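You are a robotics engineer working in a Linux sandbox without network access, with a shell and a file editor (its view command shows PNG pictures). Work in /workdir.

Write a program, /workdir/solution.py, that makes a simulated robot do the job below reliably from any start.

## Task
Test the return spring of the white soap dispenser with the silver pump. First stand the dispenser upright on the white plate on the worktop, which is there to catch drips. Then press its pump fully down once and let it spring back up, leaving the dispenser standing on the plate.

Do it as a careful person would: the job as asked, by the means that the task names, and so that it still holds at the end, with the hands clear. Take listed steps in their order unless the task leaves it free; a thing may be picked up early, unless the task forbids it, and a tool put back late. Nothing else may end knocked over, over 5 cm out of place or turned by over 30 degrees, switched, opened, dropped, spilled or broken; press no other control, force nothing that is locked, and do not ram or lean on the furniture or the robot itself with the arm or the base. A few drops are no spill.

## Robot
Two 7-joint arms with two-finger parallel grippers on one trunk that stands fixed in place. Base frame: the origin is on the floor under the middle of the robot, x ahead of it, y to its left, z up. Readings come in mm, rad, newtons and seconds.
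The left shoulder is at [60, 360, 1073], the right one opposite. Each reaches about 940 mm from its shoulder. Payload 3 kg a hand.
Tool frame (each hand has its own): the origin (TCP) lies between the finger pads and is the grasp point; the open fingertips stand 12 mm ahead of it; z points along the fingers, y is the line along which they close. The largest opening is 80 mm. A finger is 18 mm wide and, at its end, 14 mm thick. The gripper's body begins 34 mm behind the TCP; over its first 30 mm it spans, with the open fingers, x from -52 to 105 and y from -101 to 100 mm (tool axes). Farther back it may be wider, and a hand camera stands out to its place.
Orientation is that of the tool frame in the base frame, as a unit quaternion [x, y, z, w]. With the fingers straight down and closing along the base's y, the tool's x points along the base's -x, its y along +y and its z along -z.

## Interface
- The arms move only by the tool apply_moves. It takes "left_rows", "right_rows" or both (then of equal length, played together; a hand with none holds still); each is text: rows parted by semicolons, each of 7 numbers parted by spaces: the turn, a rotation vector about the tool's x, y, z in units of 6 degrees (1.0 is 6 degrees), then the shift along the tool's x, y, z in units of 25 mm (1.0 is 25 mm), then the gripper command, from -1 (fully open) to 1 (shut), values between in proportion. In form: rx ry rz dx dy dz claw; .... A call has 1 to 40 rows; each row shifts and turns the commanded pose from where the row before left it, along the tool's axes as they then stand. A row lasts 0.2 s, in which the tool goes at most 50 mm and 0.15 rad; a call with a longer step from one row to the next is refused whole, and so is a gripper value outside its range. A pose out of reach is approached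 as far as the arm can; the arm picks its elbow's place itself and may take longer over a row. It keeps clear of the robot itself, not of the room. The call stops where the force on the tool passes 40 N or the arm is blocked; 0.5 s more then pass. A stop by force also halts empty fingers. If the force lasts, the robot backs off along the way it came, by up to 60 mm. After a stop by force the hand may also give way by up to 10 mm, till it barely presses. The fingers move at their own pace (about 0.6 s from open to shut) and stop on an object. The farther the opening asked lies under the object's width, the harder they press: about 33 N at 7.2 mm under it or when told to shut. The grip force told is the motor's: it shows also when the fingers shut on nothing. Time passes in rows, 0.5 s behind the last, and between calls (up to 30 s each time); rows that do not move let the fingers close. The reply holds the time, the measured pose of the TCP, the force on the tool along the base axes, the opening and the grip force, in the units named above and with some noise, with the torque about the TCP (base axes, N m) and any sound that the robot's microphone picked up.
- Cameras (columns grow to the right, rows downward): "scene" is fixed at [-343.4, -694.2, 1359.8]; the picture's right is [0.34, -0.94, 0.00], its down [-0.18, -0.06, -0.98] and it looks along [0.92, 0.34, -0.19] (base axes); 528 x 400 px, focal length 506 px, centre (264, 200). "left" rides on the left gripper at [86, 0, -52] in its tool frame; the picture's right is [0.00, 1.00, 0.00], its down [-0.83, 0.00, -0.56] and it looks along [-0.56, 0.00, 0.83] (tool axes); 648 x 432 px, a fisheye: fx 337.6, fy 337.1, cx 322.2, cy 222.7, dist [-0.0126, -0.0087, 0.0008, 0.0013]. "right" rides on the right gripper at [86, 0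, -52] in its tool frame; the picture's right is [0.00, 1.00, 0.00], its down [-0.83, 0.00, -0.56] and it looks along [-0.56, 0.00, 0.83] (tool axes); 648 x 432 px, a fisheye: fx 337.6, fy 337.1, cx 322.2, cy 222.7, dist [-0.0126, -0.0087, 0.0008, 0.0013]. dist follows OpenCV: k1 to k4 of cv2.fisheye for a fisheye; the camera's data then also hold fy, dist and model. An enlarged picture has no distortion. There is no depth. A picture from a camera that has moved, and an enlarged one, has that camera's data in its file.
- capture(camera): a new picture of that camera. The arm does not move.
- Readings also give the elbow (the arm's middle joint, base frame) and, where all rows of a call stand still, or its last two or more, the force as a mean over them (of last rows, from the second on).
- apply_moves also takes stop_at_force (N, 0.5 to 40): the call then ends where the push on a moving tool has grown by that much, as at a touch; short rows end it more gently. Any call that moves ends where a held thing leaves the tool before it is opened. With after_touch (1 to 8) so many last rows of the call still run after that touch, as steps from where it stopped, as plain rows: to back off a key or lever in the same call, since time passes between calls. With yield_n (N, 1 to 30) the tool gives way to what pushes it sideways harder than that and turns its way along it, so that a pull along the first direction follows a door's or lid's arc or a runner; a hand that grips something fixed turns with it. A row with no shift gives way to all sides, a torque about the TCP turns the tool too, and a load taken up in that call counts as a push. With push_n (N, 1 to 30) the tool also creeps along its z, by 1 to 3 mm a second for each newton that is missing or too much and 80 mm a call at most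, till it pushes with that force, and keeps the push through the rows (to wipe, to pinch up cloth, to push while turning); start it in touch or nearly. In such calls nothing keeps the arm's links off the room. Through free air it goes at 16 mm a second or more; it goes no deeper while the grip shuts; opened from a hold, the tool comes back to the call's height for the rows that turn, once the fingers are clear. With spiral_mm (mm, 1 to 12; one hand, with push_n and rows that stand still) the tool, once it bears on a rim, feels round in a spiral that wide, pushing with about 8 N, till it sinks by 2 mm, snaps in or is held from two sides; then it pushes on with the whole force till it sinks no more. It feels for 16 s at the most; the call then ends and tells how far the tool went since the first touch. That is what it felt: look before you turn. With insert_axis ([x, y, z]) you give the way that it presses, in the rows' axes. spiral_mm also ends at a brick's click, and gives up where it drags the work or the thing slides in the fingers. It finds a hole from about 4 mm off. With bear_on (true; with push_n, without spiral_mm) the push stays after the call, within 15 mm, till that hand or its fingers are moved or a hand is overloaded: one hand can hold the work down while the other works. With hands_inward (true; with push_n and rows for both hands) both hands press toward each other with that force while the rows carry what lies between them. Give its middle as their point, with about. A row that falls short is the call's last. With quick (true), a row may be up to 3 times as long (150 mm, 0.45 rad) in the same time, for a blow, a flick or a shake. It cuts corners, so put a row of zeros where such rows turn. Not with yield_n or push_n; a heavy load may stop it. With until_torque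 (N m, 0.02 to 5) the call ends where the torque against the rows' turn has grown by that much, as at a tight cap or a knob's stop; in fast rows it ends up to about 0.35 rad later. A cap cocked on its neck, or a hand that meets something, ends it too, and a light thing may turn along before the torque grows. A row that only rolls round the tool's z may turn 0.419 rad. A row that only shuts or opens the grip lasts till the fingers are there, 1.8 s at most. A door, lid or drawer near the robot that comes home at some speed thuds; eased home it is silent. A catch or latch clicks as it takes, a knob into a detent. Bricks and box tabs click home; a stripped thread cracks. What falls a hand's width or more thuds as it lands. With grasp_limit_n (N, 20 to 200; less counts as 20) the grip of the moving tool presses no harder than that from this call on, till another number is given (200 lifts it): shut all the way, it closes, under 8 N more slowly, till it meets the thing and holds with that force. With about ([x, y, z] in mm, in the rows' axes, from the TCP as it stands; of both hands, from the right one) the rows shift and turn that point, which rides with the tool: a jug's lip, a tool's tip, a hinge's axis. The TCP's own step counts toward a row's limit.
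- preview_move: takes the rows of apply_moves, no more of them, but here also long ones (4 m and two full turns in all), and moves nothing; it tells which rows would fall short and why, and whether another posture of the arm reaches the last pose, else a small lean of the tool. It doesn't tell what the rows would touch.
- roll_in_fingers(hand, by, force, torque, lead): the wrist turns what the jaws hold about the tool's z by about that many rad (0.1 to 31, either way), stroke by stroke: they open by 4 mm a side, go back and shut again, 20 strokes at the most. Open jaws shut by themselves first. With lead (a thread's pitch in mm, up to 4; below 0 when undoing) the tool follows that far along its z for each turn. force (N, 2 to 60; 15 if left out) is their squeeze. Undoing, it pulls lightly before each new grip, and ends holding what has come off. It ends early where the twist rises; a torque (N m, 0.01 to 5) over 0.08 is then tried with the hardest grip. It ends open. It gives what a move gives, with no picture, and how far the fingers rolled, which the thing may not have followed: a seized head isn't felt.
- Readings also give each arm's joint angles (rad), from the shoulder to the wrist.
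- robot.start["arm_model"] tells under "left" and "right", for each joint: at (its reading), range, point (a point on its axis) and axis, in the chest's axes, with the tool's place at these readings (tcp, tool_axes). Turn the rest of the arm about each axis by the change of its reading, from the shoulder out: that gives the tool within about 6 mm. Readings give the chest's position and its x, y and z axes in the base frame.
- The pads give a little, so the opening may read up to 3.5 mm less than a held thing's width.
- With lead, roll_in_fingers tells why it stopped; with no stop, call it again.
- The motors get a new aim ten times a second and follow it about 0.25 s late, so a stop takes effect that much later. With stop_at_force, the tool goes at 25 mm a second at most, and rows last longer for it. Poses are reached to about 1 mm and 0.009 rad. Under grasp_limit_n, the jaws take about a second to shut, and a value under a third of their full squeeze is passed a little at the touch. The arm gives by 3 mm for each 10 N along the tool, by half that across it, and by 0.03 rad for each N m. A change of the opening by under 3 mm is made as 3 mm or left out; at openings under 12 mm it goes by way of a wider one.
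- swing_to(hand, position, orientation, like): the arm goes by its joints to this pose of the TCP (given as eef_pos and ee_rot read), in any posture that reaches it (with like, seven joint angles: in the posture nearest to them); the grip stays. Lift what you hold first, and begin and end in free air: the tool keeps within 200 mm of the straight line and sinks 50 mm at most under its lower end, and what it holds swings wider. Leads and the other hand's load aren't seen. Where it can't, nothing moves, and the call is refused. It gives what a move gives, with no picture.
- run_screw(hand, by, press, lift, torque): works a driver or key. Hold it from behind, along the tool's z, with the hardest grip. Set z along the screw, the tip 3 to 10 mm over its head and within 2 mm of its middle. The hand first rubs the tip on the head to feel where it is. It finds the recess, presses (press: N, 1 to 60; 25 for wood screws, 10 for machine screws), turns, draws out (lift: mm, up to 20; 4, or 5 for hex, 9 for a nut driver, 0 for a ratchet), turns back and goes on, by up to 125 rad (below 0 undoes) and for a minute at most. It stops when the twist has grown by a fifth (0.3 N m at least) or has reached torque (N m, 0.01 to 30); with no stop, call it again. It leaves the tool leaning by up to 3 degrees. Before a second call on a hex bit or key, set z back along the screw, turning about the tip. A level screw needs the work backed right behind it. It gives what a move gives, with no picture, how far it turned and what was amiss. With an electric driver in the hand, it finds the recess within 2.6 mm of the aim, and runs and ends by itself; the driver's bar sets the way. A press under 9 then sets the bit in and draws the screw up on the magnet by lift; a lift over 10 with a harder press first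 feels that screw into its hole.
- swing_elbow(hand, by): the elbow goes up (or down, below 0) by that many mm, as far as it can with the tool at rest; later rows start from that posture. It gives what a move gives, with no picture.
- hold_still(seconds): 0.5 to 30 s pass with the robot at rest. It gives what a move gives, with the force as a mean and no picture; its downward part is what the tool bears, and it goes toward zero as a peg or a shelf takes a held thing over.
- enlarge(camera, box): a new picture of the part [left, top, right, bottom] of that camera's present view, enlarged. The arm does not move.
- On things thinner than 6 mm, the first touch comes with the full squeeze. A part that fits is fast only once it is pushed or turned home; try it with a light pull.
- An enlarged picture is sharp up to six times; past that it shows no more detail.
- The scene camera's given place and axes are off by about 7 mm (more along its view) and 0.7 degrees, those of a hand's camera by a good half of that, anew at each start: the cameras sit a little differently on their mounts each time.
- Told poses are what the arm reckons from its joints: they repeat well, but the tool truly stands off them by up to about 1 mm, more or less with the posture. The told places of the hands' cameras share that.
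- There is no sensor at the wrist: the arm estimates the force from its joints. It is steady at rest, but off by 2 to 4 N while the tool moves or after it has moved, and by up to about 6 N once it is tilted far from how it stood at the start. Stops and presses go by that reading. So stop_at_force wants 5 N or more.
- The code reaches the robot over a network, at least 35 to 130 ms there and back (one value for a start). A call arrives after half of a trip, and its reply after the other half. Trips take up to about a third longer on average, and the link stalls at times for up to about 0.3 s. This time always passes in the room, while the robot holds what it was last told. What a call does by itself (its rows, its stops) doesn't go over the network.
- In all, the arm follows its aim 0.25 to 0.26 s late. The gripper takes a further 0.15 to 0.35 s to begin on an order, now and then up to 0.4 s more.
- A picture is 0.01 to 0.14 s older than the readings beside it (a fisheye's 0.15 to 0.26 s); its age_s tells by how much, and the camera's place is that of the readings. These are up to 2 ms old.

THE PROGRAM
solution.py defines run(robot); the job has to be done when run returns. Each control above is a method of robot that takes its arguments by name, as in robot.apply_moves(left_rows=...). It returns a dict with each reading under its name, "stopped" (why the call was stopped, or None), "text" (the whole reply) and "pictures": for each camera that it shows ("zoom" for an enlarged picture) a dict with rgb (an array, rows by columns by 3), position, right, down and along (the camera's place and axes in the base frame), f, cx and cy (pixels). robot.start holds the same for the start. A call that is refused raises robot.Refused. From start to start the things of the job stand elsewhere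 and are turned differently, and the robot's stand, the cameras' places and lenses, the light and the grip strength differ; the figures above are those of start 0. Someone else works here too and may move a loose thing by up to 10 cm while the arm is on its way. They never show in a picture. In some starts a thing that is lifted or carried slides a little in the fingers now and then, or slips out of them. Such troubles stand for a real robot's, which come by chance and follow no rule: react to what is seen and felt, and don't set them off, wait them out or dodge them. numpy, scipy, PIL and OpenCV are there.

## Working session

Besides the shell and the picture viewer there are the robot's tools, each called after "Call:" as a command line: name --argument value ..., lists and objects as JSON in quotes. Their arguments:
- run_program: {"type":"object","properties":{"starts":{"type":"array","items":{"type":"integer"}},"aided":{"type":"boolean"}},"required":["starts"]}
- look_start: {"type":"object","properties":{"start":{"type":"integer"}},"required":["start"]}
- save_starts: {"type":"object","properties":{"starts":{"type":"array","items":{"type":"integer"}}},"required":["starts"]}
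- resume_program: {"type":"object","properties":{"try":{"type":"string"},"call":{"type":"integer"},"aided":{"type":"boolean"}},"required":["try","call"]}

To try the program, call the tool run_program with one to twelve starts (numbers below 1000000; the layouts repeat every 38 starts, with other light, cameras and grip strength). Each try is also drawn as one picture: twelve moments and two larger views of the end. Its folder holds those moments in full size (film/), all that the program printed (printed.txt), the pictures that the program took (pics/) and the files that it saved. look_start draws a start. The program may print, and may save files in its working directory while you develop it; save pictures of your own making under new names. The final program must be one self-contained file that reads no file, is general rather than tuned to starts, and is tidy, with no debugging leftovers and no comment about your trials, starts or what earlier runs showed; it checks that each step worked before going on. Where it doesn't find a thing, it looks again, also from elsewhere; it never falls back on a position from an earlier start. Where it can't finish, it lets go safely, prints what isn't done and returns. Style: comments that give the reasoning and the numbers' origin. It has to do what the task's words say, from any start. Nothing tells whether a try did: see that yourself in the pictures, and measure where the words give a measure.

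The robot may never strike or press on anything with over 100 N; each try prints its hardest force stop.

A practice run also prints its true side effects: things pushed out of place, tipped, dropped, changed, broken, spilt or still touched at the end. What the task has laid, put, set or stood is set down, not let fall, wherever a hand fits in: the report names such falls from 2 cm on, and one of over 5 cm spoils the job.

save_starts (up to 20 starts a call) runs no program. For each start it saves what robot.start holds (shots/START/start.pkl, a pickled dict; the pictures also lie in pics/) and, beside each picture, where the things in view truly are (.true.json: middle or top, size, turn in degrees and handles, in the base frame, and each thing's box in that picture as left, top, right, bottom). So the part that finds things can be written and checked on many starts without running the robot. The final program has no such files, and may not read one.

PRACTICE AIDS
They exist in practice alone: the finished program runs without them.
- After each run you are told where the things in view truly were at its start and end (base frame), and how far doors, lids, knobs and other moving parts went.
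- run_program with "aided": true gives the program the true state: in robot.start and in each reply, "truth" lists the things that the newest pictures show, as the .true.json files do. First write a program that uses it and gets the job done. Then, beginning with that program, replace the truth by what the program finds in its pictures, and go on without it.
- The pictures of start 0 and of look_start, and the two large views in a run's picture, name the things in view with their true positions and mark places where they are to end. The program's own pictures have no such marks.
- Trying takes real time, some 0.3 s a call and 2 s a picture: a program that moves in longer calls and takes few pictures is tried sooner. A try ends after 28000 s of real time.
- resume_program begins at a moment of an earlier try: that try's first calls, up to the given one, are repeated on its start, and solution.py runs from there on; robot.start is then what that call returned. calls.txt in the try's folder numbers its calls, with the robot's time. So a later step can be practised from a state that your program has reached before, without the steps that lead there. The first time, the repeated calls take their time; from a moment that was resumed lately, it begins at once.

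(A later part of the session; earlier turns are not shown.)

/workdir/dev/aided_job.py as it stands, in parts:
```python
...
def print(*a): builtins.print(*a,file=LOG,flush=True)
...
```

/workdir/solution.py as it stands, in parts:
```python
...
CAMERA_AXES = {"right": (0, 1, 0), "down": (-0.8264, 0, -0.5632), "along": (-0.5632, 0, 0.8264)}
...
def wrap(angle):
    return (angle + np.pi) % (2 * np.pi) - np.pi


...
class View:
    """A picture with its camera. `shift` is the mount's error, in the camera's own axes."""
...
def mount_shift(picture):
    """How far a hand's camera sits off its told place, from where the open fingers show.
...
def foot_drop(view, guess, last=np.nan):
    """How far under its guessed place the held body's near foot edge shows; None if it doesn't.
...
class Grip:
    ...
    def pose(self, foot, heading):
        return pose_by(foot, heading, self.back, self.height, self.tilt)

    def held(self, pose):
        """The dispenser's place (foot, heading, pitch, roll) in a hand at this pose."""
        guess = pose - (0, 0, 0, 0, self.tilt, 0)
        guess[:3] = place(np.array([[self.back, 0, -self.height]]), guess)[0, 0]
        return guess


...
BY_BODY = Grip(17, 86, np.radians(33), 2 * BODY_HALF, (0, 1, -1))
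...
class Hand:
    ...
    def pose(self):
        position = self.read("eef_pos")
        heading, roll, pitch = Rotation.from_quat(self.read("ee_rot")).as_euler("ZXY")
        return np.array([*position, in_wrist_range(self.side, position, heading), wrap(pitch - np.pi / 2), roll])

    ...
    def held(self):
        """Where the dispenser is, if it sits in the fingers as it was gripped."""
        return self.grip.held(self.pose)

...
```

```bash
cd /workdir; sed -n 840,1251p solution.py
```

```text
def way_between(side, grip, kitchen, plate, start, heading, end, end_inward):
    """Grip poses, LEG apart at most, that float the dispenser from one foot point to over another."""
    feet = sample(np.pad(kitchen.route(start, end), ((0, 0), (0, 4))), LEG)[:, :3]
    near_plate = np.linalg.norm((feet - plate)[:, :2], axis=1) < PLATE_RADIUS + FOOT_RADIUS + LEG
    feet[:, 2] = np.where(near_plate, PLATE_RIM, HOB_TOP) + FLOAT
    inwards = np.linspace(INWARD[side] * (heading - bearing(side, start)), end_inward, len(feet))
    return np.array([grip.pose(start, heading)]
                    + [grip.pose(foot, inward_heading(side, foot, inward)) for foot, inward in zip(feet, inwards)])


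def carries(arms, grip, kitchen, plate, start, spout, ends, spent):
    """All single carries to these ends that an arm can do and that aren't spent, the easiest first."""
    found = []
    for arm in arms:
        options = []
        for face in grip.faces:
            heading = in_wrist_range(arm.side, start, spout + face * np.pi / 2)
            path = way_in(arm.side, grip, start, heading)
            postures = arm.postures(path[0])
            if not len(postures):
                continue
            costs, gripping = arm.rehearse(postures, [path] * len(postures), kitchen)
            for k, end, inward in product(np.argsort(costs)[:2], ends, END_INWARDS):
                if np.isfinite(costs[k]) and np.linalg.norm(end - SHOULDER[arm.side]) < REACH:
                    way = way_between(arm.side, grip, kitchen, plate, start, heading, end, inward)
                    options.append((Carry(arm.side, grip, postures[k], way, end, inward, costs[k]), gripping[k]))
        if options:
            paths = [[*carry.way, *carry.way_out] for carry, _ in options]
            costs, _ = arm.rehearse([angles for _, angles in options], paths, kitchen)
            for (carry, _), cost in zip(options, costs):
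                turn = abs(carry.way[-1, 3] - carry.way[0, 3])
                carry.cost = max(carry.cost, cost) + 0.1 * turn  # among equals, the least turning
                if np.isfinite(carry.cost) and spent.isdisjoint((carry.approach, carry.course)):
                    found.append(carry)
    return sorted(found, key=lambda carry: carry.cost)


def plans(arms, grip, kitchen, plate, start, spout, spent):
    """The first carries of the ways to the plate, straight or by a relay spot, the easiest first."""
    spots = [spot for spot in kitchen.to_base(RELAY_SPOTS) if np.linalg.norm(spot - start) > LEG]
    if grip is BY_BODY:
        found = carries(arms, grip, kitchen, plate, start, spout, [plate], spent)
    else:  # a lesser grip is trusted only over the bare worktop
        found, spots = [], [spot for spot in spots if spot[2] == WORKTOP]
    best = found[0].cost if found else np.inf
    if best < RELAY_COST:
        return found
    onward = {}  # the cost of the rest, by spot and by the spout's heading there, to 0.3 rad
    for relay in carries(arms, grip, kitchen, plate, start, spout, spots, spent):
        relay.cost += RELAY_COST
        turned = wrap(spout + relay.way[-1, 3] - relay.way[0, 3])
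        state = (*relay.end, round(turned / 0.3))
        if state not in onward and relay.cost < best:
            rest = carries(arms, BY_BODY, kitchen, plate, relay.end, turned, [plate], spent)
            onward[state] = rest[0].cost if rest else DEAD_END_COST
        relay.cost += onward.get(state, DEAD_END_COST)
        best = min(best, relay.cost)
        found.append(relay)
    return sorted(found, key=lambda carry: carry.cost)


def presses(arm, kitchen, foot):
    """(Inward, tilt, posture) for pressing the pump, the easiest and steepest first.

    Even the steepest leans a little, so that it is the fingertips' edge that bears, at a known point.
    """
    options = []
    for inward, tilt in product(np.radians([-60, -35, -15, 20, 50, 80]), np.radians([82, 72, 60, 48])):
        way = way_to_pump(foot, inward_heading(arm.side, foot, inward), tilt)
        posture = arm.easiest(way[0], kitchen)
        if posture is not None:
            cost = arm.rehearse([posture], [[*way, raised(way[-1], -STROKE - 5)]], kitchen)[0][0]
            if np.isfinite(cost):
                options.append((cost - tilt, inward, tilt, posture))
    return [option[1:] for option in sorted(options, key=lambda option: option[0])]


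# ---------------------------------------------------------------- the job

# Where to look (kitchen v): the whole worktop, in steps that the pictures overlap; and from which sides.
SWEEP = (490, 250, 0, -250, -690, -470)
SURVEY_INWARDS = np.radians([20, -25, 65, -65])


class Job:
    """The rounds of the job, and what is known of the things so far."""

    def __init__(self, robot):
        self.robot = robot
        readings = dict(robot.start)
        self.hands = {side: Hand(robot, readings, side) for side in SHOULDER}
        self.kitchen = None
        self.plate = None      # the middle of the plate's well
        self.dispenser = None  # the middle of its foot, its heading, pitch and roll
        self.on_plate = self.pressed = False
        self.spent = set()     # approaches, courses and presses that are not to be tried again

    def do(self):
        self.find_kitchen()
        for _ in range(ROUNDS):
            self.on_plate = False
            self.find_plate()
            self.find_dispenser()
            self.on_plate = np.linalg.norm((self.dispenser[:3] - self.plate)[:2]) < CENTRED
            if not self.on_plate:
                self.carry()
            elif not self.pressed:
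                self.press()
            else:
                return
        raise Trouble(f"{ROUNDS} rounds were not enough")

    # ------------------------------------------------------------ finding

    def find_kitchen(self):
        """Find the hob in the first pictures, or else from close to the robot, looking several ways."""
        hands = self.hands.values()
        self.kitchen = fit_kitchen([View(self.robot.start["pictures"][hand.side], hand.shift) for hand in hands])
        for inward in (0.2, 0.7, -0.3):
            if self.kitchen is None:
                for hand in hands:
                    hand.go(park_pose(hand.side) + (0, 0, 0, INWARD[hand.side] * inward, 0, 0), stop_at_force=GROPING)
                self.kitchen = fit_kitchen([hand.look() for hand in hands])
        if self.kitchen is None:
            raise Trouble("the worktop with the hob isn't seen")

    def nearest_hand(self, point):
        return min(self.hands.values(), key=lambda hand: np.linalg.norm(point - SHOULDER[hand.side]))

    def bring_out(self, hand, pose, posture):
        """Only one arm is over the worktop at a time, so that neither hinders the other."""
        for other in self.hands.values():
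            if other is not hand:
                other.park(self.kitchen)
        if hand.fly(self.kitchen, pose, posture):
            return True
        hand.park(self.kitchen)
        return hand.fly(self.kitchen, pose, posture)

    def views(self, last, sweep=()):
        """Pictures from above, till the caller has enough: of where a thing was last seen, then all along."""
        aims = [] if last is None else [(last[:3], inward) for inward in SURVEY_INWARDS]
        aims += [(self.kitchen.to_base((80, v, WORKTOP)), inward) for inward in SURVEY_INWARDS for v in sweep]
        for point, inward in aims:
            hand = self.nearest_hand(point)
            for back in (130, 230):  # the first puts the point mid-picture, the second shuns the cupboards
                pose = survey_pose(hand.side, point, inward, back)
                posture = hand.arm.easiest(pose, self.kitchen)
                if posture is not None and self.bring_out(hand, pose, posture):
                    yield hand, point, hand.look()
                    break

    def find_plate(self):
        for _, point, view in self.views(self.plate, SWEEP):
            middle, score = fit_plate(view, point, 190)  # out to the worktop's edge, and into the next aim's
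            if score > PLATE_SEEN:
                self.plate = middle
                return
        raise Trouble("the plate isn't seen")

    def find_dispenser(self):
        """Try the upright outline at each white spot, then enlarged; the square body needs a quarter turn."""
        for hand, _, view in self.views(self.dispenser, SWEEP[::-1]):
            last = [] if self.dispenser is None else [self.dispenser[:3]]  # on the plate, white shows on white
            for spot in chain(last, white_spots(view, self.kitchen)):
                guess = np.array([*spot[:2], self.kitchen.level(spot, self.plate), 0, 0, 0])
                guess, score = fit_standing(view, guess, 16, np.pi / 4)
                if score > WORTH_A_ZOOM:
                    guess, score = fit_standing(hand.zoom(view, guess[:3]), guess, 10, np.pi / 4)
                    if score > DISPENSER_SEEN:
                        self.dispenser = guess
                        return
        raise Trouble("the dispenser isn't seen standing")

    def find_spout(self):
        """Turn the dispenser's heading to its spout's; False if it has been moved meanwhile."""
        scores = np.zeros(4)
        for hand, foot, view in self.views(self.dispenser):
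            view = hand.zoom(view, foot)
            guess = still_there(view, self.dispenser, 0.15)
            if guess is None:
                return False
            self.dispenser = guess
            scores += spout_scores(view, guess)
            if scores.max() > max(0.1, 2 * np.sort(scores)[-2]):  # over the grain, and twice the next best
                break
        self.dispenser[3] += np.argmax(scores) * np.pi / 2
        return True

    def track(self, view, fits, turn):
        """Whether the dispenser is still there. One fit may catch on an edge behind it, so three vote."""
        fit = still_there(view, self.dispenser, turn)
        if fit is not None:
            fits.append(fit)
            self.dispenser = np.median(fits[-3:], axis=0)
        return fit is not None

    # ------------------------------------------------------------ carrying

    def carry(self):
        """One try at taking the dispenser to the plate, or to where an arm can take it on from."""
        if not self.find_spout():
            return
        foot, spout = self.dispenser[:3], self.dispenser[3]
        arms = [hand.arm for hand in self.hands.values()]
        for carry in chain.from_iterable(plans(arms, grip, self.kitchen, self.plate, foot, spout, self.spent)[:12]
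                                         for grip in (BY_BODY, BY_EDGE, BY_SPOUT)):
            hand = self.hands[carry.side]
            hand.grip = carry.grip
            path = way_in(hand.side, hand.grip, foot, carry.way[0, 3])
            if self.bring_out(hand, path[0], carry.posture) and hand.can_follow([*path, *carry.way, *carry.way_out]):
                break
        else:
            raise Trouble("no arm can take the dispenser where it stands")
        if not self.close_in(hand, carry.way[0, 3]):
            self.spent.add(carry.approach)
            return
        hand.set_claw(SHUT)
        if hand.holds:
            self.haul(hand, carry)
        self.let_go(hand)

    def close_in(self, hand, heading):
        """Bring the open fingers round the dispenser, or else back out; whether they are there.

        It would slide or tip before a push is felt, and the fingers pass it by only 4 mm, so the hand looks
        every 30 to 50 mm, and lines up anew before it goes on. The last look is 5 mm short of the body.
        """
        self.dispenser[3] = heading
        fits, trail = [], []
        stages = (0, 1 / 3, 2 / 3, 1, 1.43, 2)  # 0, 1 and 2 are the three poses of the way in
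        for stretch in zip(stages, stages[1:]):
            view = hand.look()
            if not self.track(view, fits, 0 if fits else 0.08):  # from nearer, one face hides how it is turned
                break
            trail.append(hand.pose)
            way = way_in(hand.side, hand.grip, self.dispenser[:3], self.dispenser[3])
            poses = np.transpose([np.interp(stretch, (0, 1, 2), line) for line in np.transpose(way)])
            if not hand.go(*poses, step=5, turn=0.05, stop_at_force=BUMP):
                break
        else:
            return True
        hand.go(*trail[::-1], step=15)
        return False

    def haul(self, hand, carry):
        """Float the held dispenser to the carry's end and set it down; after a mishap, on a flat place."""
        way = way_between(hand.side, hand.grip, self.kitchen, self.plate, self.dispenser[:3], self.dispenser[3],
                          carry.end, carry.inward)[1:]
        gripped = 0.0 if hand.grip is BY_SPOUT else foot_drop(hand.look(), hand.held)
        if gripped is None:  # without its foot in sight, a slip would go unseen
            self.spent.add(carry.approach)
            return
        slide = 0.0
        for index, pose in enumerate(way):
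            arrived, slide = self.leg(hand, pose, gripped, slide)
            back, onward = way[:index][::-1], way[index:]
            if not hand.holds:
                return
            if slide > MOST_SLIDE:
                nearest = min(back, onward, key=lambda poses: self.legs_to_flat(hand, poses))
                return self.put_aside(hand, [] if self.can_put_down(hand) else nearest, slide)
            if not arrived:
                self.spent.add(carry.course)
                return self.put_aside(hand, back, slide)
        cornered = not self.can_leave(hand)
        if cornered or carry.end is not self.plate:  # a relay is made once, so that they can't go in a circle
            self.spent.add(carry.course)
        if cornered:
            return self.put_aside(hand, way[::-1], slide)
        # A dispenser that bears over 5 mm early without having slid has met the rim of a plate that was moved.
        if (carry.end is self.plate and plate_moved(hand.look(), self.plate)
                or self.set_down(hand, slide) > 5 and self.slide(hand, gripped) < slide + 3):
            self.put_aside(hand, way[::-1], slide, PLATE_RADIUS + FOOT_RADIUS + MOVED_BY)

    def leg(self, hand, pose, gripped, slide):
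        """Carry to the next pose; whether the hand got there, and how far the body has slid by now."""
        for _ in range(4):  # so light a stop may also come from the reading's error
            arrived = hand.go(raised(pose, slide), step=5, turn=0.03, stop_at_force=BRUSH)
            slide = self.slide(hand, gripped)
            if arrived or slide > MOST_SLIDE or not hand.holds:
                break
        return arrived, slide

    def slide(self, hand, gripped):
        """How far the body has slid down in the fingers; with its foot out of sight, all the way."""
        if hand.grip is BY_SPOUT:  # the 6 mm spout can't slide far without dropping out, which the gap tells
            return 0.0
        guess = hand.held
        drop = foot_drop(hand.look(), guess, gripped)
        if drop is None:
            return max(guess[2] - self.kitchen.level(guess[:3], self.plate), FLOAT)
        return max(drop - gripped, 0.0)

    def is_flat(self, foot):
        return self.kitchen.level(foot, self.plate, FOOT_RADIUS) is not None

    def legs_to_flat(self, hand, poses):
        return next((index for index, pose in enumerate(poses) if self.is_flat(hand.grip.held(pose)[:3])), np.inf)

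    def can_leave(self, hand):
        """Whether the joints, as they have really come to stand, let the hand go down here and draw out."""
        foot, heading = hand.held[:3], hand.held[3]
        foot[2] = self.kitchen.level(foot, self.plate)
        return hand.can_follow(way_in(hand.side, hand.grip, foot, heading)[::-1])

    def can_put_down(self, hand, off_plate=0.0):
        foot = hand.held[:3]
        return self.is_flat(foot) and np.linalg.norm(foot - self.plate) >= off_plate and self.can_leave(hand)

    def put_aside(self, hand, poses, slide, off_plate=0.0):
        """Follow these poses to the first fit place, `off_plate` from the plate's middle, and set it down there."""
        for pose in poses:
            pose = raised(pose, max(slide - MOST_SLIDE, 0))
            for goal in (raised(hand.pose, max(pose[2] - hand.pose[2], 0)), pose):  # up first, so as not to drag it
                hand.go(goal, step=8, turn=0.05)
                if not hand.holds:
                    return
            if self.can_put_down(hand, off_plate) and np.isfinite(self.set_down(hand, slide)):
                return
        self.set_down(hand, slide)

    def set_down(self, hand, slide=0.0):
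        """Lower the dispenser till it bears; how much too high that was (infinite if it didn't bear)."""
        foot = hand.held[:3]
        expected = hand.pose[2] + self.kitchen.level(foot, self.plate) + slide - foot[2]
        lowest = raised(hand.pose, WORKTOP - 6 - foot[2])  # under the lowest level by more than the arm gives
        for _ in range(3):  # a stop that comes over 4 mm early may be the reading's error
            hand.go(lowest, step=3, stop_at_force=BEARING)
            if hand.pose[2] < expected + 4:
                break
        return hand.pose[2] - expected if hand.touched else np.inf

    def let_go(self, hand):
        """Open, and leave the way that the fingers come in."""
        hand.set_claw(OPEN)
        self.dispenser = hand.held
        stand_off, clear, _ = way_in(hand.side, hand.grip, self.dispenser[:3], self.dispenser[3])
        hand.edge_to(clear, step=10)
        hand.edge_to(stand_off, step=20)

    # ------------------------------------------------------------ pressing

    def press(self):
        """One try at pressing the pump's head straight down with the shut fingertips, and letting it up again."""
        foot = self.dispenser[:3]
        hand = self.nearest_hand(foot)
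        for inward, tilt, posture in presses(hand.arm, self.kitchen, foot):
            heading = inward_heading(hand.side, foot, inward)
            way = way_to_pump(foot, heading, tilt)
            if ((inward, tilt) not in self.spent and self.bring_out(hand, way[0], posture)
                    and hand.can_follow([*way, raised(way[-1], -STROKE - 5)])):
                break
        else:
            raise Trouble("no arm reaches the pump")
        self.spent.add((inward, tilt))
        lookout, before, fits = hand.pose, hand.look(), [self.dispenser]
        for stage in (1, 2):
            view = before if stage == 1 else hand.look()
            there = self.track(view, fits, 0.08)
            way = way_to_pump(self.dispenser[:3], heading, tilt)
            if not (there and hand.go(way[stage], step=5, stop_at_force=BUMP)):
                hand.go(lookout, step=15)
                return
        hand.set_claw(SHUT)
        depth = self.stroke(hand, way[-1])
        hand.go(raised(way[-1], 20), step=3)  # slowly, so that the spring doesn't make the dispenser hop
        hand.go(lookout, step=15)
        hand.set_claw(OPEN)
        if depth is None:
            return
        if depth < STROKE - 3:
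            raise Trouble(f"the pump went down by only {depth:.0f} of its {STROKE:.0f} mm")
        sunk = head_sunk(before, hand.look(), self.dispenser[:3])
        if sunk > STROKE / 2:
            raise Trouble("the pump has not sprung back up")
        self.pressed = True

    def stroke(self, hand, touch):
        """Push till the pump bottoms; how deep that was, or None if nothing was met.

        The spring's force isn't known, so the bottom is told by the travel: the arm gives 3 mm for 10 N, so
        two more steps of 2 mm that gain under 0.6 mm have added over 10 N in vain. At 40 N the robot stops.
        """
        depths = [-np.inf] * 2
        while depths[-1] < STROKE + 6 and len(depths) < 40:
            stopped = hand.play([touch, raised(touch, -2)])
            depths.append(touch[2] - hand.pose[2])
            if stopped or (depths[-1] > STROKE - 4 and depths[-1] - depths[-3] < 0.6):
                return max(depths)
        return None

    def withdraw(self):
        """Leave nothing in the fingers and both hands well clear."""
        for hand in self.hands.values():
            if hand.holds:
                self.set_down(hand)
                self.let_go(hand)
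            if self.kitchen is not None:
                hand.park(self.kitchen)


def run(robot):
    job = Job(robot)
    try:
        job.do()
        print("Done: the dispenser stands on the plate; its pump was pressed fully once and sprang back.")
    except (Trouble, robot.Refused) as why:
        steps = {"standing the dispenser on the plate": job.on_plate, "testing the pump's spring": job.pressed}
        print(f"Not done: {' and '.join(step for step, done in steps.items() if not done) or 'the last check'}: {why}.")
    job.withdraw()
```

```bash
cd /workdir; ls runs/025_start30/pics | head -150 | tr '\n' ' '; echo; for s in 28 29 30 31 32 33 34 35 36 37; do echo -n "$s: "; awk '{printf "%s", substr($4,1,1)}' runs/025_start$s/calls.txt; echo; done; cat dev/audit.py | head -60
```

```text
000_left.json 000_left.png 000_right.json 000_right.png 000_scene.json 000_scene.png 005_left.json 005_left.png 009_left.json 009_left.png 010_zoom.json 010_zoom.png 014_right.json 014_right.png 015_zoom.json 015_zoom.png 022_left.json 022_left.png 024_left.json 024_left.png 027_left.json 027_left.png 029_left.json 029_left.png 032_left.json 032_left.png 036_left.json 036_left.png 038_left.json 038_left.png 040_left.json 040_left.png 043_left.json 043_left.png 045_left.json 045_left.png 048_left.json 048_left.png 050_left.json 050_left.png 053_left.json 053_left.png 055_left.json 055_left.png 058_left.json 058_left.png 060_left.json 060_left.png 063_left.json 063_left.png 065_left.json 065_left.png 068_left.json 068_left.png 070_left.json 070_left.png 073_left.json 073_left.png 075_left.json 075_left.png 078_left.json 078_left.png 088_left.json 088_left.png 092_left.json 092_left.png 093_zoom.json 093_zoom.png 095_left.json 095_left.png 096_zoom.json 096_zoom.png 100_left.json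 100_left.png 102_left.json 102_left.png 104_left.json 104_left.png 107_left.json 107_left.png 109_left.json 109_left.png 113_left.json 113_left.png 115_left.json 115_left.png 117_left.json 117_left.png 119_left.json 119_left.png 121_left.json 121_left.png 124_left.json 124_left.png 133_left.json 133_left.png 137_left.json 137_left.png 138_zoom.json 138_zoom.png 140_left.json 140_left.png 141_zoom.json 141_zoom.png 145_left.json 145_left.png 147_left.json 147_left.png 149_left.json 149_left.png 151_left.json 151_left.png 154_left.json 154_left.png 157_left.json 157_left.png 159_left.json 159_left.png 161_left.json 161_left.png 170_left.json 170_left.png 174_left.json 174_left.png 175_zoom.json 175_zoom.png 177_left.json 177_left.png 178_zoom.json 178_zoom.png 182_left.json 182_left.png 184_left.json 184_left.png 186_left.json 186_left.png 188_left.json 188_left.png 190_left.json 190_left.png 194_left.json 194_left.png 196_left.json 196_left.png 198_left.json 198_left.png 200_left.json 200_left.png 202_left.json 202_left.png 
28: sscssscescesssspcacacacacaacacacacacacacacacacacacacacacacacacacacacacacacacacacacacpcaaaasscscespcacaaaaaaaaaaaaaaaaaaaaaacscsces
29: sscssscescessspcacacacacaacacacacacacacacacacacacacacacacacacacpaaaasscsscescesspcacacacacaacacacacacacacacacacacacacacpcaaaasscscesspcacaaaaaaaaaaaaaaaaaaaaaaacsscsces
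30: ssscsscesscessspcacacacacaacacacacacacacacacacacacacacacacacacpaaaasscsscescespcacacacacaacacacacacacpaaaasscsscescespcacacacacaacacacpaaaasscsscescespcacacacacaacacacacacacacacpaaaasscscescespcacacacacaacacacacacacacacacacacacacpcaaaascscespcacaaaaaaaaaaaaaaaaaaaaaaacscsces
31: sscsscesscessssssssspcacacacacaacacacacacacacacacacacacacacacpaaaasscsscescesspcacacacacaacacacacacacacacacacacacacacacacacacpcaaaassscscespcacaaaaaaaaaaaaaaaaaaaaaacscsces
32: ssscsscesscessspcacacacacaacacacacacacacacacacacacacacacacacacacacacacacacacacpcaaaasscscespcacaaaaaaaaaaaaaaaaaaaaacscsces
33: sscsscescesspcacacacacaacacacacacacacacacacacacacacacacacacacacacacacpcaaaassscscespcacaaaaaaaaaaaaaaaaaaaaaacscsces
34: sscsscescesssspcacacacacaacacacacacacacacacacacacacacacacacacacacacacacacacacpcaaaascscespcacaaaaaaaaaaaaaaaaaaaaacscsces
35: sscssscescespcacacacacaacacacacacacacacacacacacacacacacacacacacacacacacacacacacacacacpcaaaassscscespcacaaaaaaaaaaaaaaaaaaaaaacscscess
36: sscsscesscesspcacacacacasscsscescessssspcacacacacaacacacacacacacacacacacacacacacacacpaaaascscescesspcacacacacaacacacacacacacacacacacacacacacacacpcaaaassscscespcacaaaaaaaaaaaaaaaaaaaaaacscsces
37: sscssscescessspcacacacacaacacacacacacacacacacacacacacacacacacacacacacacacacacacacacacacpcaaaasscscesspcacaaaaaaaaaaaaaaaaaaaaaaacsscsces
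import re,glob,sys,ast,numpy as np
for d in sorted(sum((glob.glob('/workdir/runs/'+p) for p in sys.argv[1:]),[])):
    try: T=open(d+'/log.txt').read().split('\n')
    except Exception: continue
    last=None; out=[]; mt=0
    for l in T:
        m=re.match(r'(\d+) (\w+) (\S+) (\w) (\[.*?\]) F (\[.*?\]) gap (\S+) \| D (\[.*?\]) (\S+) (\S+) P (\[.*?\]) pump (\S+) ?(.*)',l)
        if not m: continue
        n,kind=m[1],m[2]; gap=float(m[7]); D=np.array(ast.literal_eval(m[8])); yaw=float(m[9]); tilt=float(m[10]); P=np.array(ast.literal_eval(m[11])); F=np.linalg.norm(ast.literal_eval(m[6]))
        mt=max(mt,tilt)
        if last:
            dd=np.linalg.norm(D-last[1]); dy=abs((yaw-last[2]+180)%360-180)
            free=lambda g:g>78.5 or g<3
            if free(gap) and free(last[0]) and (dd>2.3 or dy>1.5): out.append(f'{n}{kind[0]}:{"MOVE" if dd>45 else "KNOCK"}{dd:.0f}/{dy:.0f}')
            if not free(gap) and free(last[0]) and (dd>5 or dy>5): out.append(f'{n}:grip{dd:.0f}/{dy:.0f}')
            if free(gap) and not free(last[0]) and (dd>2.5 or dy>3): out.append(f'{n}:open{dd:.0f}/{dy:.0f}')
            if len(P)==2 and len(last[3])==2 and np.linalg.norm(P-last[3])>1.5: out.append(f'{n}:plate{np.linalg.norm(P-last[3]):.0f}')
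            if F>14 and gap>3: out.append(f'{n}:F{F:.0f}')
            if m[13].strip() and 'changed by as much' not in m[13]: out.append(f'{n}:"{m[13][:50]}"')
        last=(gap,D,yaw,P)
    print(d.split('/')[-1],'tilt',mt,*out)
```

```bash
cd /workdir; cat runs/025_start30/pics/036_left.json; echo; cat > /tmp/replay.py <<'E'
import sys,json,glob,numpy as np
sys.dont_write_bytecode=True
sys.path.insert(0,'/workdir')
import solution as S
from PIL import Image
from scipy.spatial.transform import Rotation
def load(f):
    j=json.load(open(f)); j['rgb']=np.array(Image.open(f[:-5]+'.png').convert('RGB')); return j
C=np.array([S.CAMERA_AXES[k] for k in('right','down','along')],float)
for s in sys.argv[1:]:
    d=f'/workdir/runs/025_start{s}/pics/'
    sh={k:S.mount_shift(load(d+f'000_{k}.json')) for k in('left','right')}
    print('==',s); out=[]
    for f in sorted(glob.glob(d+'*.json')):
        n,side=f.split('/')[-1][:-5].split('_')
        if side not in sh or n=='000': continue
        p=load(f); A=np.array([p['right'],p['down'],p['along']])
        R=A.T@C; pos=np.array(p['position'])-R@np.array(S.CAMERA_PLACE)
        h,r,pi=Rotation.from_matrix(R).as_euler('ZXY'); pose=np.array([*pos,h,S.wrap(pi-np.pi/2),r])
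        if abs(pose[4]-S.BY_BODY.tilt)>0.03: 
            if out and out[-1]!='|': out.append('|')
            continue
        dr=S.foot_drop(S.View(p,sh[side]),S.BY_BODY.held(pose))
        out.append(f"{n}{side[0]}:z{pos[2]:.0f}:{dr}")
    print(' '.join(out).replace('|','\n'))
E
python3 /tmp/replay.py 28 29 30 31 32 33 34 35 36 37
```

```text
{"position": [843.9, 67.0, 951.5], "right": [0.8899, 0.4561, -0.0045], "down": [-0.0057, 0.0211, 0.9998], "along": [0.4561, -0.8897, 0.0213], "f": 337.6, "cx": 322.2, "cy": 222.7, "fy": 337.1, "dist": [-0.0126, -0.0087, 0.0008, 0.0013], "model": "fisheye", "age_s": 0.184}
== 28
030r:z1033:6.25 032r:z1017:3.75 036r:z996:0.0 038r:z1014:0.25 041r:z1014:0.25 043r:z1015:0.25 045r:z1015:0.25 048r:z1014:0.25 050r:z1015:0.25 052r:z1014:0.25 055r:z1015:-1.25 057r:z1014:-0.75 060r:z1014:-0.25 062r:z1014:-0.25 065r:z1015:-0.5 067r:z1014:-0.25 070r:z1015:-1.75 072r:z1015:-1.75 075r:z1015:-1.5 077r:z1014:-1.75 080r:z1015:-1.5 082r:z1014:-1.5 084r:z1015:-0.5 087r:z1014:-1.5 089r:z1015:-0.75 091r:z1014:-1.0 094r:z1027:-1.0 096r:z1026:0.0 098r:z1027:5.75 101r:z1027:0.25 103r:z1027:0.25 105r:z1027:0.25 

== 29
028r:z1034:3.25 031r:z1017:1.5 035r:z996:0.0 037r:z997:-0.25 039r:z1016:0.0 042r:z1014:0.0 044r:z1015:0.0 047r:z1015:0.0 049r:z1014:0.0 052r:z1014:0.0 054r:z1015:-0.75 057r:z1015:-1.0 059r:z1014:-0.75 062r:z1015:-0.75 064r:z1015:-0.5 067r:z1014:-0.5 069r:z1014:-0.75 072r:z1015:-0.75 074r:z1015:-0.75 077r:z1015:-0.75 079r:z1015:-0.75 
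 110l:z1039:2.75 112l:z1023:2.25 116l:z1002:0.5 118l:z1011:0.75 120l:z1014:0.75 122l:z1015:0.75 124l:z1015:0.5 127l:z1015:0.5 129l:z1015:0.5 131l:z1014:1.25 133l:z1016:1.25 136l:z1027:1.25 138l:z1028:1.25 140l:z1027:1.5 142l:z1027:1.25 145l:z1028:1.25 147l:z1028:1.25 

== 30
029l:z1034:6.25 032l:z1017:3.25 036l:z995:0.0 038l:z995:-0.25 040l:z1015:-0.25 043l:z1014:-0.25 045l:z1014:-0.25 048l:z1014:-0.25 050l:z1014:-0.25 053l:z1014:-0.25 055l:z1014:-1.0 058l:z1014:-2.0 060l:z1014:-2.25 063l:z1015:-2.25 065l:z1014:-2.25 068l:z1014:-2.25 070l:z1015:-2.25 073l:z1015:-2.5 075l:z1015:-2.5 078l:z1014:-2.25 
 107l:z1039:1.75 109l:z1024:1.5 113l:z1001:-2.0 115l:z1001:-2.0 117l:z1011:-1.75 119l:z1015:-1.75 121l:z1015:-1.75 124l:z1016:15.25 
 151l:z1039:2.5 154l:z1023:1.5 157l:z1001:-3.25 159l:z1014:-0.5 161l:z1015:13.75 
 188l:z1040:4.25 190l:z1023:2.0 194l:z1001:-1.0 196l:z1003:-0.75 198l:z1015:-0.75 200l:z1015:-1.0 202l:z1014:-0.75 204l:z1014:-0.75 207l:z1014:-0.75 209l:z1014:-1.0 
 234l:z1040:3.5 236l:z1023:2.0 239l:z1001:-0.5 241l:z1003:-0.75 244l:z1015:-0.5 246l:z1015:-0.5 248l:z1014:-0.5 250l:z1014:-0.75 252l:z1014:-1.5 254l:z1014:0.0 256l:z1026:-0.25 259l:z1026:0.0 261l:z1027:0.0 263l:z1026:-0.25 265l:z1026:-0.25 267l:z1026:-0.25 

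== 31
037r:z1033:4.75 040r:z1017:3.75 044r:z995:-0.25 046r:z1014:-0.25 048r:z1014:-0.25 051r:z1014:-0.25 053r:z1015:0.0 055r:z1014:0.0 058r:z1015:0.0 060r:z1015:0.0 062r:z1014:-0.25 065r:z1015:-0.5 067r:z1015:-0.75 069r:z1014:-0.75 072r:z1015:-0.75 074r:z1014:-0.75 076r:z1015:-0.75 
 106l:z1039:1.25 108l:z1023:0.25 112l:z1001:-1.25 114l:z1014:-1.25 116l:z1014:-1.25 119l:z1014:-1.25 121l:z1014:-1.0 123l:z1015:-1.25 125l:z1014:-1.25 128l:z1014:-1.25 130l:z1014:-1.5 132l:z1014:-1.5 134l:z1015:-1.5 137l:z1014:-1.75 139l:z1014:-0.5 141l:z1027:-1.75 143l:z1026:-0.75 146l:z1027:9.25 148l:z1026:-0.5 150l:z1027:-0.5 152l:z1027:-0.5 

== 32
029r:z1034:6.5 032r:z1018:4.25 036r:z995:1.0 038r:z1014:1.25 040r:z1015:1.0 043r:z1015:1.25 045r:z1015:1.0 048r:z1015:0.75 050r:z1014:0.5 053r:z1014:0.5 055r:z1014:0.5 058r:z1014:0.5 060r:z1015:0.5 063r:z1014:0.5 065r:z1014:0.5 068r:z1014:0.5 070r:z1015:0.75 073r:z1014:0.5 075r:z1015:0.5 078r:z1014:0.5 080r:z1015:0.5 082r:z1015:0.5 085r:z1026:0.0 087r:z1026:0.25 089r:z1026:1.25 092r:z1028:1.25 094r:z1027:1.25 096r:z1027:1.25 098r:z1027:1.25 

== 33
025l:z1033:0.75 027l:z1017:0.5 031l:z995:-2.0 033l:z1014:-2.0 036l:z1015:-2.0 038l:z1014:-2.0 040l:z1014:-2.5 043l:z1014:-2.75 045l:z1014:-2.75 048l:z1014:-2.75 050l:z1015:-2.5 053l:z1014:-2.5 055l:z1014:-2.5 058l:z1014:-2.5 060l:z1014:-2.5 063l:z1015:-2.5 065l:z1014:-2.5 068l:z1014:-2.5 070l:z1014:-2.5 073l:z1026:-2.5 075l:z1026:-2.5 078l:z1026:-2.0 080l:z1027:-3.25 083l:z1026:-2.0 085l:z1026:-2.0 087l:z1026:-2.0 

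== 34
028l:z1034:7.25 030l:z1017:4.25 034l:z995:0.25 036l:z1000:0.25 039l:z1014:0.25 041l:z1015:-1.0 043l:z1014:-0.75 046l:z1015:0.0 048l:z1014:-1.5 051l:z1015:-1.5 053l:z1014:-1.75 056l:z1014:-2.0 058l:z1014:-1.75 061l:z1015:-1.75 063l:z1013:-1.75 066l:z1015:-1.75 068l:z1014:-1.5 071l:z1014:-1.5 073l:z1014:-1.25 076l:z1015:-1.25 078l:z1014:-1.0 081l:z1014:-0.75 083l:z1026:-0.25 085l:z1026:0.25 088l:z1027:0.5 090l:z1027:0.5 092l:z1027:0.5 095l:z1027:0.5 097l:z1027:0.5 

== 35
025r:z1033:5.0 028r:z1017:4.75 032r:z996:1.5 034r:z999:1.5 036r:z1014:0.25 039r:z1015:0.25 041r:z1015:0.25 043r:z1014:0.25 046r:z1014:0.25 048r:z1015:0.25 051r:z1014:1.5 053r:z1014:1.5 055r:z1014:0.75 058r:z1015:0.75 061r:z1015:0.75 063r:z1014:0.75 066r:z1014:0.75 068r:z1014:0.75 071r:z1014:0.75 073r:z1015:0.75 076r:z1015:0.75 078r:z1014:0.75 081r:z1014:0.75 083r:z1014:1.0 086r:z1015:0.75 088r:z1015:0.75 091r:z1014:0.75 093r:z1026:0.5 095r:z1026:0.25 098r:z1026:1.25 100r:z1027:1.25 102r:z1027:1.25 105r:z1026:1.25 107r:z1026:1.25 

== 36
062l:z1034:10.75 064l:z1017:6.75 068l:z996:2.75 070l:z1014:2.75 073l:z1014:2.75 075l:z1015:2.75 077l:z1015:2.75 080l:z1014:2.75 082l:z1014:2.75 084l:z1014:2.5 087l:z1015:0.5 089l:z1014:0.5 091l:z1015:0.25 094l:z1014:0.25 096l:z1014:0.25 098l:z1015:0.25 101l:z1014:0.25 103l:z1014:0.25 105l:z1015:0.5 
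 132l:z1040:5.25 134l:z1023:3.0 138l:z1001:-2.75 140l:z1008:0.75 142l:z1017:1.0 144l:z1018:0.0 146l:z1017:1.0 149l:z1018:1.0 151l:z1017:1.0 153l:z1018:1.25 155l:z1017:0.5 157l:z1018:1.25 160l:z1017:0.5 162l:z1017:1.75 164l:z1029:0.75 166l:z1030:1.75 168l:z1029:7.75 171l:z1029:0.5 173l:z1029:0.5 175l:z1029:0.5 

== 37
028r:z1034:3.5 030r:z1017:2.0 034r:z996:1.25 036r:z1004:1.25 039r:z1013:1.25 041r:z1014:1.25 044r:z1014:1.25 046r:z1014:1.25 049r:z1015:1.25 051r:z1014:1.25 054r:z1014:0.5 056r:z1014:0.5 059r:z1014:0.25 061r:z1014:0.0 064r:z1015:-0.5 066r:z1014:-0.5 069r:z1014:-0.5 071r:z1014:-0.25 074r:z1015:-0.25 076r:z1014:0.0 079r:z1014:0.25 081r:z1015:0.0 084r:z1014:0.5 086r:z1014:0.5 089r:z1015:0.25 091r:z1014:0.5 093r:z1014:1.5 096r:z1027:0.5 098r:z1026:1.5 101r:z1026:1.5 103r:z1026:0.75 105r:z1027:1.25 108r:z1027:1.25 110r:z1027:1.25 
```

```bash
cd /workdir; ls runs/025_start36/pics/*.png | head -22 | xargs -n1 basename | tr '\n' ' '; sed -n 10,40p runs/025_start36/calls.txt | tr '\n' ';'; python3 - <<'E'
from PIL import Image, ImageDraw
import glob
fs=[f'/workdir/runs/025_start30/pics/{n}_left.png' for n in ('121','124','159','161')]
g=sorted(f for f in glob.glob('/workdir/runs/025_start36/pics/*.png') if 'zoom' not in f and '/000' not in f)
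fs+=g[2:10]
W,H=432,288
im=Image.new('RGB',(4*W,3*H))
for i,f in enumerate(fs):
    t=Image.open(f).convert('RGB').resize((W,H)); ImageDraw.Draw(t).text((5,5),f.split('/')[-3][-7:]+' '+f.split('/')[-1],fill=(255,255,0)); im.paste(t,(i%4*W,i//4*H))
im.save('/tmp/check.png')
E
```

```text
000_left.png 000_right.png 000_scene.png 004_left.png 008_left.png 009_zoom.png 013_right.png 014_zoom.png 019_right.png 022_right.png 024_right.png 027_right.png 029_right.png 035_left.png 039_right.png 040_zoom.png 043_right.png 044_zoom.png 054_left.png 057_left.png 059_left.png 062_left.png 10 24.0 s capture;11 24.1 s enlarge;12 28.9 s swing_to;13 32.8 s swing_to;14 32.9 s preview_move;15 33.0 s capture;16 36.1 s apply_moves;17 36.2 s capture;18 40.1 s apply_moves;19 40.2 s capture;20 43.3 s apply_moves;21 43.4 s capture;22 46.5 s apply_moves;23 46.6 s capture;24 50.0 s apply_moves;25 53.8 s swing_to;26 56.9 s swing_to;27 56.9 s capture;28 62.0 s swing_to;29 66.0 s swing_to;30 66.3 s capture;31 67.6 s enlarge;32 69.8 s swing_to;33 69.9 s capture;34 70.0 s enlarge;35 77.1 s swing_to;36 82.8 s swing_to;37 86.6 s swing_to;38 90.4 s swing_to;39 92.5 s swing_to;40 92.6 s preview_move;
```

View /tmp/check.png

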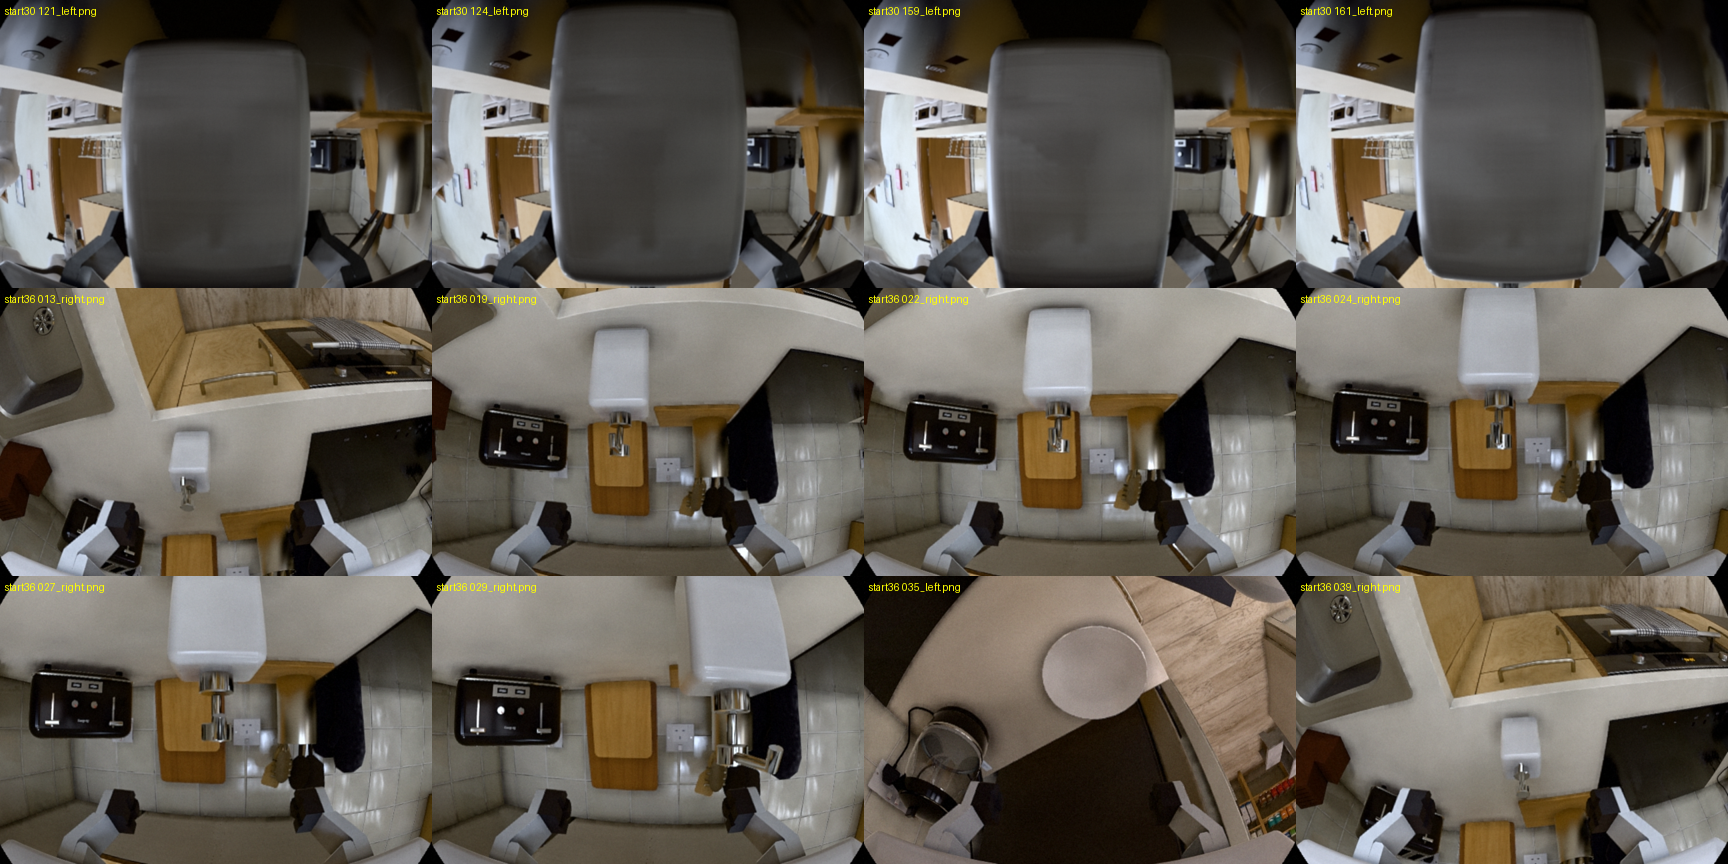

